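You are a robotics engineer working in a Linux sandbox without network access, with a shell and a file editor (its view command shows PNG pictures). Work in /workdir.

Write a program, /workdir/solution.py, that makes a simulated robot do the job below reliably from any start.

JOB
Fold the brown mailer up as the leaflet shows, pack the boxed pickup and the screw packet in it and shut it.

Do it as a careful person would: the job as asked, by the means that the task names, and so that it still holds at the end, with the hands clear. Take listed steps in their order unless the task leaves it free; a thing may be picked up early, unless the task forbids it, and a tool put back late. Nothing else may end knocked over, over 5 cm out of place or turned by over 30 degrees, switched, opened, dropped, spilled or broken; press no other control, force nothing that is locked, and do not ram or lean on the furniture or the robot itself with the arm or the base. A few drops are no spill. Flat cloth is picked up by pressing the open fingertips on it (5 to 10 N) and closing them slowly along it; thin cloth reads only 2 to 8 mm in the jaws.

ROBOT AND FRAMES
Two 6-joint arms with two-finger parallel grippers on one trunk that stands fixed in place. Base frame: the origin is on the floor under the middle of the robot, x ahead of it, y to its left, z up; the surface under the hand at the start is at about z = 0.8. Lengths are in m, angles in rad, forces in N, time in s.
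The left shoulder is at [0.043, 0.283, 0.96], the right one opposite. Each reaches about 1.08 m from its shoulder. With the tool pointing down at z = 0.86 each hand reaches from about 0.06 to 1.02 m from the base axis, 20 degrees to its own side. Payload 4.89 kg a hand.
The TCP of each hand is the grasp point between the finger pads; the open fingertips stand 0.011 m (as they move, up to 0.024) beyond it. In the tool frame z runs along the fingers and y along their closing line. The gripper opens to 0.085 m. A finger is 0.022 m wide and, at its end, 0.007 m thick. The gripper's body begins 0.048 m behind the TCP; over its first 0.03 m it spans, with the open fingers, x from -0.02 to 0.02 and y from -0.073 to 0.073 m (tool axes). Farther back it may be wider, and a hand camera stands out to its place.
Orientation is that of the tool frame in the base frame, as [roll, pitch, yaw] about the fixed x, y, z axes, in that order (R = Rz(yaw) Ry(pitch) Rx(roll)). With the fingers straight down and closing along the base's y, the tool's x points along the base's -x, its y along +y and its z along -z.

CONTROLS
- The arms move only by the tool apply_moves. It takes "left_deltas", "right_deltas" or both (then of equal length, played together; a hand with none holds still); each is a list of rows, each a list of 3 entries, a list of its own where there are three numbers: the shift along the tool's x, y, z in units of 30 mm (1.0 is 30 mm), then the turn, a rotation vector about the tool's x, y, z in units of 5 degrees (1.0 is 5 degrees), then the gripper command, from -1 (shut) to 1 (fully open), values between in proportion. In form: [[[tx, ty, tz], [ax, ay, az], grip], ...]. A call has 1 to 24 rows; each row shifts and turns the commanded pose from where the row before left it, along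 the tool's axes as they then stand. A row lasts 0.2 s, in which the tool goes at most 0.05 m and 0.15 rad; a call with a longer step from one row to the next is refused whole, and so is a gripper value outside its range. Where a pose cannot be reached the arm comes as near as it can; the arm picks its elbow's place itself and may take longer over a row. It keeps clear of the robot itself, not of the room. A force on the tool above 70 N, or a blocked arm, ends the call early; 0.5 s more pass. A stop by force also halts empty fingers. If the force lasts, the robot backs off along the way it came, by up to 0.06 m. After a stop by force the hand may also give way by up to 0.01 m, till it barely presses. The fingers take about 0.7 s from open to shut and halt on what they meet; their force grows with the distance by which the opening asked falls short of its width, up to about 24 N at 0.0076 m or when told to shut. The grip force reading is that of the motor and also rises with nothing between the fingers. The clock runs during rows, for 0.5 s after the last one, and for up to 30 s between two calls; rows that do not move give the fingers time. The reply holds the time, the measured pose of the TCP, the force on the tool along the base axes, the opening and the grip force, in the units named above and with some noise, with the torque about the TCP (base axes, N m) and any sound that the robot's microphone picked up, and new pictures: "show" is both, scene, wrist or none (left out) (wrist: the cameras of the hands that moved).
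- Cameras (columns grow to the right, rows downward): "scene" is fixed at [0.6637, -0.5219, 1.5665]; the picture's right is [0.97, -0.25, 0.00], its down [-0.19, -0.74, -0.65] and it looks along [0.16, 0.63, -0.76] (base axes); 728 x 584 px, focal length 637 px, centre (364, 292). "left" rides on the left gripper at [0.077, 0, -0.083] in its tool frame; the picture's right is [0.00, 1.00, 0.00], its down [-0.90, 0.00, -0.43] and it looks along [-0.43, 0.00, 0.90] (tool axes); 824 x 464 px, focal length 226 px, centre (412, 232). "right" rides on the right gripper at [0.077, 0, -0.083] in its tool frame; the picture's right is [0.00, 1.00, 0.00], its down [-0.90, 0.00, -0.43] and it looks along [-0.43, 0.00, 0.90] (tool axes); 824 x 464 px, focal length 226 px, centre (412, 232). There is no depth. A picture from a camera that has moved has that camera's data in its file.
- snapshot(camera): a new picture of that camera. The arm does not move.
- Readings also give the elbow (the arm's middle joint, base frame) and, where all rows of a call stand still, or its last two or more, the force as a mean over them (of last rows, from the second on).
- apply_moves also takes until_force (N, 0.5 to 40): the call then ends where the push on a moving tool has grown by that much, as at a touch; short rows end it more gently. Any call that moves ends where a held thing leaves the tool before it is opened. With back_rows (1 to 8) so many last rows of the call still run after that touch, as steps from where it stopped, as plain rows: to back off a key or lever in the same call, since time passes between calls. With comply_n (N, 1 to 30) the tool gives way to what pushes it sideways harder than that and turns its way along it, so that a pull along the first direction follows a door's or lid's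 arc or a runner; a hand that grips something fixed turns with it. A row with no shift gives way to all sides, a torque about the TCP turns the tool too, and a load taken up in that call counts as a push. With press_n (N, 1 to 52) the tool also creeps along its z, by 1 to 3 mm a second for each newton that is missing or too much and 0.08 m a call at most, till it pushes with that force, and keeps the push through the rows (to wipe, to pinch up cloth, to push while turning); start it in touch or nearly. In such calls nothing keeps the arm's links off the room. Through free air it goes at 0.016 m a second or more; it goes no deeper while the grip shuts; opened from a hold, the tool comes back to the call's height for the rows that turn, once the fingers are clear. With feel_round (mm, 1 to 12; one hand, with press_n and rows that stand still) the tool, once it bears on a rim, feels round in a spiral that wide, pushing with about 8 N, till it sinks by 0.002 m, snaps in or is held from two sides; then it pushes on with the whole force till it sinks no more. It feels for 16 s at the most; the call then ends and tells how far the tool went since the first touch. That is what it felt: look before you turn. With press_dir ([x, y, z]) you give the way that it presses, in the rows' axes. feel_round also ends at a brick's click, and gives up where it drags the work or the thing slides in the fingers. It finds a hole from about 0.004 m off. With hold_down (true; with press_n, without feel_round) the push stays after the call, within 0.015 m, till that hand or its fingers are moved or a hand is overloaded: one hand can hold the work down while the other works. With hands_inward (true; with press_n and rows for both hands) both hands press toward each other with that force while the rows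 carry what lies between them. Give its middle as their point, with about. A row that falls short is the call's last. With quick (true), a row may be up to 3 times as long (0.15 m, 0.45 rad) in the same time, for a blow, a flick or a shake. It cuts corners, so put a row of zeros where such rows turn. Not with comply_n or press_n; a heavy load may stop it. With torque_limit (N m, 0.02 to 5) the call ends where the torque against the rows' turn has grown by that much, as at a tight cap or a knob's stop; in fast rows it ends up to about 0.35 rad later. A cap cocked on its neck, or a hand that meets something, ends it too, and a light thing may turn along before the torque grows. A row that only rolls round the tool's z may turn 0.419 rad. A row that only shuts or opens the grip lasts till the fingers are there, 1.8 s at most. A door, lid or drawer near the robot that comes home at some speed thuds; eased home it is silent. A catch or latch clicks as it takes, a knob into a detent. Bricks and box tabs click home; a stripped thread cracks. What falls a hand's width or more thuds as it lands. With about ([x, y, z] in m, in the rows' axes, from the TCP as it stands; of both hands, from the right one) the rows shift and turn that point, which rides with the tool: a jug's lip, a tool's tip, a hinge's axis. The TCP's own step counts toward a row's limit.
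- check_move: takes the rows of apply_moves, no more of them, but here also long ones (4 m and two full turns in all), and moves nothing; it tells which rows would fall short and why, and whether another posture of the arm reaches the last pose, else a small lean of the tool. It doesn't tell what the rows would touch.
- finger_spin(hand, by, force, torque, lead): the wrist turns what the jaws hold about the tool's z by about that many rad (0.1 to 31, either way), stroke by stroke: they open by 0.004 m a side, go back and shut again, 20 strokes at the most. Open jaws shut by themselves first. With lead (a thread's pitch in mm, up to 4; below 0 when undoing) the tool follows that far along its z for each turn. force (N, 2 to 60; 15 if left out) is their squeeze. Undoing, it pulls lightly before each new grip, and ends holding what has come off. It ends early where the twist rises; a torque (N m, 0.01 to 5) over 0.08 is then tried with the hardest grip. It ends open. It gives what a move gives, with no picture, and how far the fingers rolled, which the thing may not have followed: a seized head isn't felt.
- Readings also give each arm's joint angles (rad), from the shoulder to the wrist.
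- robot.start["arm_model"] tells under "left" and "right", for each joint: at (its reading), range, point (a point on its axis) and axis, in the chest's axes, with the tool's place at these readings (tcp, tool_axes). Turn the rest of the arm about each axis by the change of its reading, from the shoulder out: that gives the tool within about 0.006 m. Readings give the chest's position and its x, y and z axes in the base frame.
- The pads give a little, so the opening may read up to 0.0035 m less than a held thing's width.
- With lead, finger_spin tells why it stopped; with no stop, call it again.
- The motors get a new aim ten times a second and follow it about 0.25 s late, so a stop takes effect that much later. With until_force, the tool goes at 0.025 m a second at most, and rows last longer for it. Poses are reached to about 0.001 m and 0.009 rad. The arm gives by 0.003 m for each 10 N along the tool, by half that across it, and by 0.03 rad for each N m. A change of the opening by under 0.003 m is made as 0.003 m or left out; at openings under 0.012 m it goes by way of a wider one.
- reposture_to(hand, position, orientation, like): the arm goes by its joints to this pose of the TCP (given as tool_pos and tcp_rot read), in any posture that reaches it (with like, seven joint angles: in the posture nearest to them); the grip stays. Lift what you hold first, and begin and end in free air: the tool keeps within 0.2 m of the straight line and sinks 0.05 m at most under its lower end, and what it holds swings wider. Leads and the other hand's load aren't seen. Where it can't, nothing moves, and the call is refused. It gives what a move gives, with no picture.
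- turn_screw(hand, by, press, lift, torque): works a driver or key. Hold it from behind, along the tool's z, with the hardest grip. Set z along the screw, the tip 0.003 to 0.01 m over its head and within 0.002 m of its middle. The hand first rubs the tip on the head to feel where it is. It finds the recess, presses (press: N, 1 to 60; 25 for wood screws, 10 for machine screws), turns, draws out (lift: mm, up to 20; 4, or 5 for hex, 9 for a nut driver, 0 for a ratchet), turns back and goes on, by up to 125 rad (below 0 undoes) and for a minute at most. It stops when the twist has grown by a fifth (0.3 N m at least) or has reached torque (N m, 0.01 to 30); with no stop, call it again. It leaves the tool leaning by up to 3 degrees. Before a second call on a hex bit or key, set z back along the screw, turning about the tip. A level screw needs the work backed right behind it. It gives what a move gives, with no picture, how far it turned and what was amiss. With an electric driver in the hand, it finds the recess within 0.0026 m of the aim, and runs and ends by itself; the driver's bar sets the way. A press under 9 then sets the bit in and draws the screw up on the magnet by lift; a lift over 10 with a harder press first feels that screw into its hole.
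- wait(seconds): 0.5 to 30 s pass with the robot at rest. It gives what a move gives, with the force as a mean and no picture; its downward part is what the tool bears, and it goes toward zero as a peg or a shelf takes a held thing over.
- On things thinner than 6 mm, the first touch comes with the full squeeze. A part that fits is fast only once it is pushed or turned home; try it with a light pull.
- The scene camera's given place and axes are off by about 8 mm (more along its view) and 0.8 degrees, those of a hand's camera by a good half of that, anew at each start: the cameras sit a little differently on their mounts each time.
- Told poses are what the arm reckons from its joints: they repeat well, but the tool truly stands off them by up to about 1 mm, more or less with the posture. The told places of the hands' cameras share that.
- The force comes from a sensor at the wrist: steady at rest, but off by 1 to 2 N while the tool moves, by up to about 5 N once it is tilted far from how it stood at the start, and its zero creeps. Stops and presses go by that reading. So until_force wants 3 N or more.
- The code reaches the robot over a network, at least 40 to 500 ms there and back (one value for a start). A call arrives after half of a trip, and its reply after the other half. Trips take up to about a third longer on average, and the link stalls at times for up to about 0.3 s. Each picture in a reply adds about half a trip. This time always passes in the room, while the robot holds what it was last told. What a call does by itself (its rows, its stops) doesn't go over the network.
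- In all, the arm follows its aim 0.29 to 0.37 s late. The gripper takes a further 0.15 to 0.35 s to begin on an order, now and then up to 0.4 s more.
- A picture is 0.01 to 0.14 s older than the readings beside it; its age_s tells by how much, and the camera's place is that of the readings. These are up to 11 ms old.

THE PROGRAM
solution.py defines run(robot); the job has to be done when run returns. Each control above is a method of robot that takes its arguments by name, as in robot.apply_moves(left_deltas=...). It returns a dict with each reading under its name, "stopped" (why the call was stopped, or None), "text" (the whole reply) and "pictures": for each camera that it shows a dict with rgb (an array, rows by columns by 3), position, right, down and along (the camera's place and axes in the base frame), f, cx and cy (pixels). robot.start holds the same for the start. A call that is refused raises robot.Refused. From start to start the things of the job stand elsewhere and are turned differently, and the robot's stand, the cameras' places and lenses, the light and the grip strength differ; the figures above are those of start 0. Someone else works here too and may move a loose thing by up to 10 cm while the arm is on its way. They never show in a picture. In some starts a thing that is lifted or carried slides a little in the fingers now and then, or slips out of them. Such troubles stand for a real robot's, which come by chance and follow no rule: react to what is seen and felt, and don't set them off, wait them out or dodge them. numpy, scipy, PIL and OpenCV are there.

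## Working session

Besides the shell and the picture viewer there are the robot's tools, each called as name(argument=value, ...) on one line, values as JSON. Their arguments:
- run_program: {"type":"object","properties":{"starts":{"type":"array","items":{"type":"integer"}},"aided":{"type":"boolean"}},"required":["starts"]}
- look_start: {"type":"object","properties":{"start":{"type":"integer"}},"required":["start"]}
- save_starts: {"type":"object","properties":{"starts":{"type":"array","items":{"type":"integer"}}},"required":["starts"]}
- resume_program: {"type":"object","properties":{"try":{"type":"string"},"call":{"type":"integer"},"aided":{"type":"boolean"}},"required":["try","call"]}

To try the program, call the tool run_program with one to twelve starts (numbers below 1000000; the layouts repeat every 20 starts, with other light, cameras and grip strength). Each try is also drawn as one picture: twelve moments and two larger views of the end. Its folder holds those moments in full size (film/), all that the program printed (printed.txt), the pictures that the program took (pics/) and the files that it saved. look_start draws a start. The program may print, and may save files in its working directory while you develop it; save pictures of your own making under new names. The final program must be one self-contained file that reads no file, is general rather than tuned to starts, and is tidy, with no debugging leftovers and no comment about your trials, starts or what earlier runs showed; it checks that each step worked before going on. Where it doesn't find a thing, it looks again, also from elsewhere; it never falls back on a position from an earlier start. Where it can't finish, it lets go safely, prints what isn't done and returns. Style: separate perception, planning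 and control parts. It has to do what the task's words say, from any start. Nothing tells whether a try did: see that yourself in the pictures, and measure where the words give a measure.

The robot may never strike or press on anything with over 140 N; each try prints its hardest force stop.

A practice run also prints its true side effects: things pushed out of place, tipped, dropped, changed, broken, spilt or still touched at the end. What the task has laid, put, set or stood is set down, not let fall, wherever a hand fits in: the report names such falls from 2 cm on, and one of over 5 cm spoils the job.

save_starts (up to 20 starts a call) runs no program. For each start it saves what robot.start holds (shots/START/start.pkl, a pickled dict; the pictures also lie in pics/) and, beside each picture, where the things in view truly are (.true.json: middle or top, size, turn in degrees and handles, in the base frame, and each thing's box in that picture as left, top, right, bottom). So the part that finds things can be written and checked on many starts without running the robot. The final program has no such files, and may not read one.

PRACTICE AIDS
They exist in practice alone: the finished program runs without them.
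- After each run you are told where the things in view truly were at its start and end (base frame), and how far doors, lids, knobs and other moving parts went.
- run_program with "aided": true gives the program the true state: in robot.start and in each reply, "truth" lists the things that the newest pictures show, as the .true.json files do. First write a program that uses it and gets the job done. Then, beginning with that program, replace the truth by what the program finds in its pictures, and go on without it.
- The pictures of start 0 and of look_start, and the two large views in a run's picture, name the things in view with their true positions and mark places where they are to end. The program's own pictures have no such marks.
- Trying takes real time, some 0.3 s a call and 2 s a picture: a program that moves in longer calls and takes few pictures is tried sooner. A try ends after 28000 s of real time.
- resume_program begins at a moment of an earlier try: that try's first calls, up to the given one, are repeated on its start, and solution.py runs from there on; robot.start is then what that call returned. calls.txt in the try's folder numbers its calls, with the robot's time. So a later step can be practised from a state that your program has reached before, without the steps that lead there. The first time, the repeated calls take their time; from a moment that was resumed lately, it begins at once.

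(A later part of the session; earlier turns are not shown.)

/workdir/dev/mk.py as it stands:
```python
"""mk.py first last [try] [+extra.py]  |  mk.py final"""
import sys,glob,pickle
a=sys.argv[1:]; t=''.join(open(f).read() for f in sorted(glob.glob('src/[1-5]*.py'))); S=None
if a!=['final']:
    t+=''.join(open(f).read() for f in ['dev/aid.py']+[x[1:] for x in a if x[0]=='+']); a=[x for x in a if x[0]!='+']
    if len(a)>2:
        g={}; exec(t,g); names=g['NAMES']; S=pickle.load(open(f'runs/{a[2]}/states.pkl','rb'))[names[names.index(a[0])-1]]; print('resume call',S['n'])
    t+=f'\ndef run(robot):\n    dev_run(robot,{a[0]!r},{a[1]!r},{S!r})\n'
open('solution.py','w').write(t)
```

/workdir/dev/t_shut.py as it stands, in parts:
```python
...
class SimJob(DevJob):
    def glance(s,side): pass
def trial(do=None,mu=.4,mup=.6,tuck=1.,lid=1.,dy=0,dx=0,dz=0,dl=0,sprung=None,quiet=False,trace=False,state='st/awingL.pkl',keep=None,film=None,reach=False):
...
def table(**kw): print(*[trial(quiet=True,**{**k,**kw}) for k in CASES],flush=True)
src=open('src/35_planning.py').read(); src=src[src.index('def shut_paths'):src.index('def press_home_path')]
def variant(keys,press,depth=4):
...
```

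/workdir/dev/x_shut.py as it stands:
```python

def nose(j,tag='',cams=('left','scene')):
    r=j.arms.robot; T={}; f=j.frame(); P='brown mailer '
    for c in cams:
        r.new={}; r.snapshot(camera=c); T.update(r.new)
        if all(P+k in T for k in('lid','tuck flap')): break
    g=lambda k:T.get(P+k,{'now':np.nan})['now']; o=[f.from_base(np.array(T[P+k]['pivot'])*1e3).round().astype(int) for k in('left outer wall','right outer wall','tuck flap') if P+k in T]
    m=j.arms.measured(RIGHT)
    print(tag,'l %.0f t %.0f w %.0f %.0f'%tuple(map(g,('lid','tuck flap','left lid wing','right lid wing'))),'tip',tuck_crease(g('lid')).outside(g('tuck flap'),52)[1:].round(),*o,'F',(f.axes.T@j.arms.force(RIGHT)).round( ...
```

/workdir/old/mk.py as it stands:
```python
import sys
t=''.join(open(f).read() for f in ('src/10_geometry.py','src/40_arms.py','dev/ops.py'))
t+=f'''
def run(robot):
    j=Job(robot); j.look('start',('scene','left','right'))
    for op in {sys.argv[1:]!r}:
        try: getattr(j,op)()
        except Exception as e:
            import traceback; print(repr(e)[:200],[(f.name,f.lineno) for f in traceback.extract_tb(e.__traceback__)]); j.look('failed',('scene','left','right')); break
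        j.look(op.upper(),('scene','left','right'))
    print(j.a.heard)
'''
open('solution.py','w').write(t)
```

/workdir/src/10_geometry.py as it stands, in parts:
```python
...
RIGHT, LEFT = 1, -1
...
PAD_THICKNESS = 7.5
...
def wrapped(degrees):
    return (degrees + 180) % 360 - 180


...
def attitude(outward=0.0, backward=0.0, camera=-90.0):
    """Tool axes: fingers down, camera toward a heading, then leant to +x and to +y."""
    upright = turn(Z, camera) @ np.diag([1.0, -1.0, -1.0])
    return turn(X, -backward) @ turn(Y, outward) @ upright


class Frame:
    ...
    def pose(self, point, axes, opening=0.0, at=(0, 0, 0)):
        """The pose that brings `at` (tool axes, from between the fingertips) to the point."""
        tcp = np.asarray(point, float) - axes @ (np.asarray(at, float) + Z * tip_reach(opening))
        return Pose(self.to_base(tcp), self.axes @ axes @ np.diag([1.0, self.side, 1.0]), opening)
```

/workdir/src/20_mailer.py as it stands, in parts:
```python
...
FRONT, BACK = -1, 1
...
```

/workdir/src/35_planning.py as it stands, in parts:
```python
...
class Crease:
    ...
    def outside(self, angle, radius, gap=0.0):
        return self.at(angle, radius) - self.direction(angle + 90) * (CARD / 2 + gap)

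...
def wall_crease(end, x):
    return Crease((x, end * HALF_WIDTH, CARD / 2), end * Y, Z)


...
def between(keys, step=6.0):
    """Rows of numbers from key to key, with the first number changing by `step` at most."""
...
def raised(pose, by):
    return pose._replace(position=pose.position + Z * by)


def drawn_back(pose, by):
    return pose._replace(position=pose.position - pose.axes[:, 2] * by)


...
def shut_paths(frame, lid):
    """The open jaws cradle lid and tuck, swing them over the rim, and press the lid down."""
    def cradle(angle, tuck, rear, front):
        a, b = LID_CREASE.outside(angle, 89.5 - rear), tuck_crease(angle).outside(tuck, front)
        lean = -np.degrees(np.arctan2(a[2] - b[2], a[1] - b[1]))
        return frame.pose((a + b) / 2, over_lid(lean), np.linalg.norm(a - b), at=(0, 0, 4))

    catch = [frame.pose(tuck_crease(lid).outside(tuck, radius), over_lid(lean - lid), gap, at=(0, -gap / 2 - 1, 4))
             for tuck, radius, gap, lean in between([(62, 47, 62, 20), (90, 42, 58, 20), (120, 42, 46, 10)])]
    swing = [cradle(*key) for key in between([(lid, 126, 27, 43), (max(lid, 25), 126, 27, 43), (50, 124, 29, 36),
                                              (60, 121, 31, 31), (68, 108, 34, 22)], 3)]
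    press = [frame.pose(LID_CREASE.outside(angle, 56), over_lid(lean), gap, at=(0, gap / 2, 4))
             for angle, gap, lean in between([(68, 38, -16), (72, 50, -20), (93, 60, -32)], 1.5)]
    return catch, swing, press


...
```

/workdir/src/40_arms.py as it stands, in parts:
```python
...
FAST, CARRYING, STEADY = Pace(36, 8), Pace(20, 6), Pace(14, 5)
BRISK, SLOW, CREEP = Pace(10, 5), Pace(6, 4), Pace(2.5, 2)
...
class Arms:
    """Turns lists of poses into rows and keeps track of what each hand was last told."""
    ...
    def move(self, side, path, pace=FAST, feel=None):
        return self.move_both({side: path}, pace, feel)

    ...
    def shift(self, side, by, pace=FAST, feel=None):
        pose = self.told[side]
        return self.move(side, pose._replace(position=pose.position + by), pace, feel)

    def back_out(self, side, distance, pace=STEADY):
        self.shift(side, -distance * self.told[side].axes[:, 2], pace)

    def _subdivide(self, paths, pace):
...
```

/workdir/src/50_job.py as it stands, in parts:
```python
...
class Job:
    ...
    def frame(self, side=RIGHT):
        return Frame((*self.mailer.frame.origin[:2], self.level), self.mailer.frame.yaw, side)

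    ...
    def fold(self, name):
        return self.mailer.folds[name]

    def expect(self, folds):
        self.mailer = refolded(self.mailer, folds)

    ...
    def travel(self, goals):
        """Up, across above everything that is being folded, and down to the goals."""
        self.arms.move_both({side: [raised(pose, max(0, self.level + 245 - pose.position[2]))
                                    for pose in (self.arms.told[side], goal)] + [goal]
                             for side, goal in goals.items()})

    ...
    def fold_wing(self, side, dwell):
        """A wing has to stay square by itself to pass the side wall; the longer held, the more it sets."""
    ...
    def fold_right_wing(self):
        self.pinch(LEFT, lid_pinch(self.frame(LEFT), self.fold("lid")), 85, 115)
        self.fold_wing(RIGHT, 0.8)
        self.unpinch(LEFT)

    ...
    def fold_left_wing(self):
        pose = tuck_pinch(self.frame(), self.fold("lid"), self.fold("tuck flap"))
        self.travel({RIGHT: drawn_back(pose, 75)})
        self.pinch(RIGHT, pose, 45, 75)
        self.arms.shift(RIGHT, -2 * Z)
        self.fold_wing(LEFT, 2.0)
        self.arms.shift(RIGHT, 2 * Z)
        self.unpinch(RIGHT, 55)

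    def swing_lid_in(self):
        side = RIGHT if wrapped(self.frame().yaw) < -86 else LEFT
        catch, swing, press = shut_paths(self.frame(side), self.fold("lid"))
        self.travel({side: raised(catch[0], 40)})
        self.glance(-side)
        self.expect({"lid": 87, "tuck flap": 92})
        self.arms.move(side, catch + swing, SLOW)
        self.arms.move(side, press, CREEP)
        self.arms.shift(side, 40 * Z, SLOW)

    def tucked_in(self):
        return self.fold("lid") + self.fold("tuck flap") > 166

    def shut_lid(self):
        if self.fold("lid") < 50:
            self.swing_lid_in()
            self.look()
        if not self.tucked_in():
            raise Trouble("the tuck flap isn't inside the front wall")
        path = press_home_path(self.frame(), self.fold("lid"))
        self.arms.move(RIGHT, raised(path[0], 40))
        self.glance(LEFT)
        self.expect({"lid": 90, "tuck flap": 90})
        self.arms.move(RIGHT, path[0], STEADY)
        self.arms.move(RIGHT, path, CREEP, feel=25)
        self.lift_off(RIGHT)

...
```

```bash
cd /workdir && python3 - <<'E'
import re
p='src/35_planning.py'; t=open(p).read()
t=t.replace('[(62, 47, 62, 20), (90, 42, 58, 20), (120, 42, 46, 10)]','[(56, 39, 70, 15), (90, 35, 62, 18), (120, 35, 48, 12)]')
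t=t.replace('''between([(lid, 126, 27, 43), (max(lid, 25), 126, 27, 43), (50, 124, 29, 36),
                                              (60, 121, 31, 31), (68, 108, 34, 22)], 3)]''','''between([(lid, 133, 33, 39), (62, 133, 33, 39), (66, 123, 33, 33),
                                              (70, 107, 33, 21)], 3)]''')
t=t.replace('[(68, 38, -16), (72, 50, -20), (93, 60, -32)]','[(70, 38, -15), (74, 50, -20), (93, 60, -32)]')
t=t.replace('''def press_home_path''','''def backstop(frame):
    return frame.pose(wall_crease(BACK, 0).outside(90, 35, PAD_THICKNESS + 2), attitude(30, 30, 0))


def press_home_path''')
open(p,'w').write(t)
p='src/50_job.py'; t=open(p).read()
a=t.index('    def swing_lid_in'); b=t.index('    def tucked_in')
t=t[:a]+'''    def swing_lid_in(self):
        """Catching a lid that leans forward would push the box away, so then the other hand backs it."""
        side, lid = RIGHT if wrapped(self.frame().yaw) < -86 else LEFT, min(self.fold("lid"), 60)
        catch, swing, press = shut_paths(self.frame(side), lid)
        self.travel({side: raised(catch[0], 40)})
        self.glance(-side)
        if lid > 8:
            self.arms.move(-side, drawn_back(backstop(self.frame(-side)), 170))
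            self.arms.move(-side, backstop(self.frame(-side)), STEADY)
        self.expect({"lid": 87, "tuck flap": 92})
        self.arms.move(side, catch + swing, SLOW)
        self.arms.move(side, press, CREEP, feel=18)
        self.arms.shift(side, 40 * Z, SLOW)
        if lid > 8:
            self.arms.back_out(-side, 100)

'''+t[b:]
t=t.replace('''        if self.fold("lid") < 50:
            self.swing_lid_in()''','''        if not self.tucked_in():
            self.swing_lid_in()''')
t=t.replace('self.fold_wing(RIGHT, 0.8)','self.fold_wing(RIGHT, 0.5)').replace('self.fold_wing(LEFT, 2.0)','self.fold_wing(LEFT, 1.2)')
open(p,'w').write(t)
E
cat > /tmp/a.py <<'E'
exec(open('dev/t_shut.py').read())
if sys.argv[1]=='a': table()
else:
    trial(mup=.9,reach=True); trial(mup=.9,sprung=(23,64),reach=True);  trial(mup=.9,sprung=(52,64),reach=True)
E
python3 /tmp/a.py a > /tmp/a.out & python3 /tmp/a.py b > /tmp/b.out; wait; cat /tmp/a.out /tmp/b.out
cat > /tmp/x.py <<'E'

_mv=Arms.move
def _move(s,side,path,pace=FAST,feel=None):
    if pace==SLOW and isinstance(path,list) and len(path)>15:
        P=s._subdivide({side:path},SLOW)[side][1:]; n=len(P)
        for a,b in zip((0,24,n-14,n-10,n-6),(24,n-14,n-10,n-6,n)): _mv(s,side,P[a:b]); nose(s.robot.job,b)
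    else: return _mv(s,side,path,pace,feel)
Arms.move=_move
E
python3 dev/mk.py shut shut 047_start5 +dev/x_shut.py +/tmp/x.py
```

```text
24(-1..1) 25(-3..0) 24(-0..1) 23(-0..2) 31(-16..0 F17 l91) 21(-3..0) 23(-0..3) 26(-5..0) 27(-1..1) 25(-3..0) 23(-0..1) 26(-4..0)
mu 0.4 pad 0.9 tuck 1.0 lid 1.0 d 0 0 0: margin 24  box y -1..1 yaw 0 Fmax 6 end l 94 t 85 
(np.float64(0.10170413936875064), 'r', 68, 'cam-fore') (np.float64(0.12020078404146942), 48, ('knuckle', 'cam')) R+pad~lid 12; R-pad~tuck flap 7
mu 0.4 pad 0.9 tuck 1.0 lid 1.0 d 0 0 0: margin 24  box y -1..0 yaw 1 Fmax 5 end l 94 t 85 
(np.float64(0.1017040667232797), 'r', 72, 'cam-fore') (np.float64(0.03203954176800952), 54, ('knuckle', 'fingers')) L-follower~back wall 4; R+pad~lid 12; R-pad~tuck flap 7
mu 0.4 pad 0.9 tuck 1.0 lid 1.0 d 0 0 0: margin 22  box y -1..0 yaw 1 Fmax 6 end l 94 t 85 
(np.float64(0.10170388318526363), 'r', 62, 'cam-fore') (np.float64(0.058888636515269294), 54, ('knuckle', 'fingers')) L-follower~back wall 5; R+pad~lid 12; R-pad~tuck flap 7
resume call 496
```

resume_program(try="047_start5", call=496, aided=true)

```text
start 5: the program ran to its end; ended at 1326 s after 31 calls; force stops 0; side effects: none; picture: runs/050_start5/film.png
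truly, at the start (base frame, m): brown mailer middle [0.768, -0.108, 0.801], turned 79.0 degrees; boxed pickup middle [0.915, 0.114, 0.809], turned -78.0 degrees; brown mailer inside top [0.764, -0.107, 0.803], turned 79.0 degrees; screw packet middle [0.909, -0.337, 0.808], turned -118.0 degrees; brown mailer left lid wing middle [0.602, -0.175, 0.801], turned to 0.0 degrees (shut 90.0, open 0.0); brown mailer left back ear middle [0.675, -0.196, 0.801], turned to 0.0 degrees (shut 90.0, open 0.0); brown mailer left inner wall middle [0.733, -0.287, 0.801], turned to -0.0 degrees (shut 90.0, open 0.0); brown mailer left wall top middle [0.739, -0.256, 0.801], turned to -0.0 degrees (shut 90.0, open 0.0); brown mailer left outer wall middle [0.746, -0.223, 0.801], turned to -0.0 degrees (shut 90.0, open 0.0); nine-volt battery middle [0.716, 0.555, 0.812], turned -92.0 degrees; brown mailer lid middle [0.62, -0.079, 0.801], turned to -0.0 degrees (shut 90.0, open 0.0); brown mailer tuck flap middle [0.551, -0.065, 0.801], turned to -0.0 degrees (shut 90.0, open 0.0); nine-volt battery middle [0.718, 0.625, 0.812], turned -92.0 degrees; brown mailer back wall middle [0.693, -0.093, 0.801], turned to -0.0 degrees (shut 90.0, open 0.0); battery tray middle [0.741, 0.591, 0.808], turned -92.0 degrees; brown mailer left front ear middle [0.821, -0.225, 0.801], turned to -0.0 degrees (shut 90.0, open 0.0)
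truly, at the end (base frame, m): brown mailer left wall top middle [0.509, 0.079, 0.861], turned to 89.5 degrees (shut 90.0, open 0.0); brown mailer right wall top middle [0.496, -0.091, 0.861], turned to 88.1 degrees (shut 90.0, open 0.0); brown mailer left outer wall middle [0.509, 0.082, 0.831], turned to 89.5 degrees (shut 90.0, open 0.0); brown mailer left lid wing middle [0.509, 0.069, 0.839], turned to 94.0 degrees (shut 90.0, open 0.0); brown mailer left inner wall middle [0.508, 0.075, 0.832], turned to 89.8 degrees (shut 90.0, open 0.0); brown mailer right outer wall middle [0.496, -0.095, 0.831], turned to 89.5 degrees (shut 90.0, open 0.0); brown mailer right lid wing middle [0.498, -0.083, 0.839], turned to 91.1 degrees (shut 90.0, open 0.0); brown mailer right inner wall middle [0.496, -0.088, 0.832], turned to 91.2 degrees (shut 90.0, open 0.0); brown mailer lid middle [0.503, -0.006, 0.86], turned to 89.6 degrees (shut 90.0, open 0.0); brown mailer back wall middle [0.548, -0.01, 0.831], turned to 91.3 degrees (shut 90.0, open 0.0); brown mailer tuck flap middle [0.459, -0.003, 0.833], turned to 90.0 degrees (shut 90.0, open 0.0); brown mailer front wall middle [0.456, -0.003, 0.831], turned to 89.1 degrees (shut 90.0, open 0.0); nine-volt battery middle [0.716, 0.555, 0.812], turned -92.0 degrees
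truly, parts that move: brown mailer left lid wing turns from 90 (shut) to 0 (open) degrees: 0 at the start, 0 to 94.1 on the way, 94 at the end; brown mailer left back ear turns from 90 (shut) to 0 (open) degrees: 0 at the start, 0 to 89.4 on the way, 89.4 at the end; brown mailer left inner wall turns from 90 (shut) to 0 (open) degrees: -0 at the start, -0 to 89.8 on the way, 89.8 at the end; brown mailer left wall top turns from 90 (shut) to 0 (open) degrees: -0 at the start, -0 to 89.5 on the way, 89.5 at the end; brown mailer left outer wall turns from 90 (shut) to 0 (open) degrees: -0 at the start, -0 to 89.5 on the way, 89.5 at the end; brown mailer lid turns from 90 (shut) to 0 (open) degrees: -0 at the start, -30.1 to 89.9 on the way, 89.6 at the end; brown mailer tuck flap turns from 90 (shut) to 0 (open) degrees: -0 at the start, -0 to 130.5 on the way, 90 at the end; brown mailer back wall turns from 90 (shut) to 0 (open) degrees: -0 at the start, -0 to 91.3 on the way, 91.3 at the end
24 l -20 t 130 w 94 91 tip [ 27. 128.] [89  2  1] [ -1  78 145] F [-1  1  2] w 32/32
48 l 47 t 130 w 94 91 tip [-23.  70.] [87 -1  1] [ -1 -23 121] F [-1 -2  4] w 33/32
52 l 59 t 130 w 94 91 tip [-23.  55.] [87 -1  1] [ -1 -34 105] F [ 0 -2  4] w 33/32
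56 l 64 t 122 w 94 91 tip [-30.  48.] [87 -1  1] [ -1 -37  99] F [-1  0  2] w 33/34
62 l 67 t 105 w 94 91 tip [-44.  44.] [-89   0   1] [88  1  1] [ -1 -38  93] F [-1  1  3] w 36/36
shut #516 d(-1 -4 -0) l=92 tf=87; shut #527;
```

```bash
cd /workdir
python3 dev/mk.py survey shut
```

```text
(no output)
```

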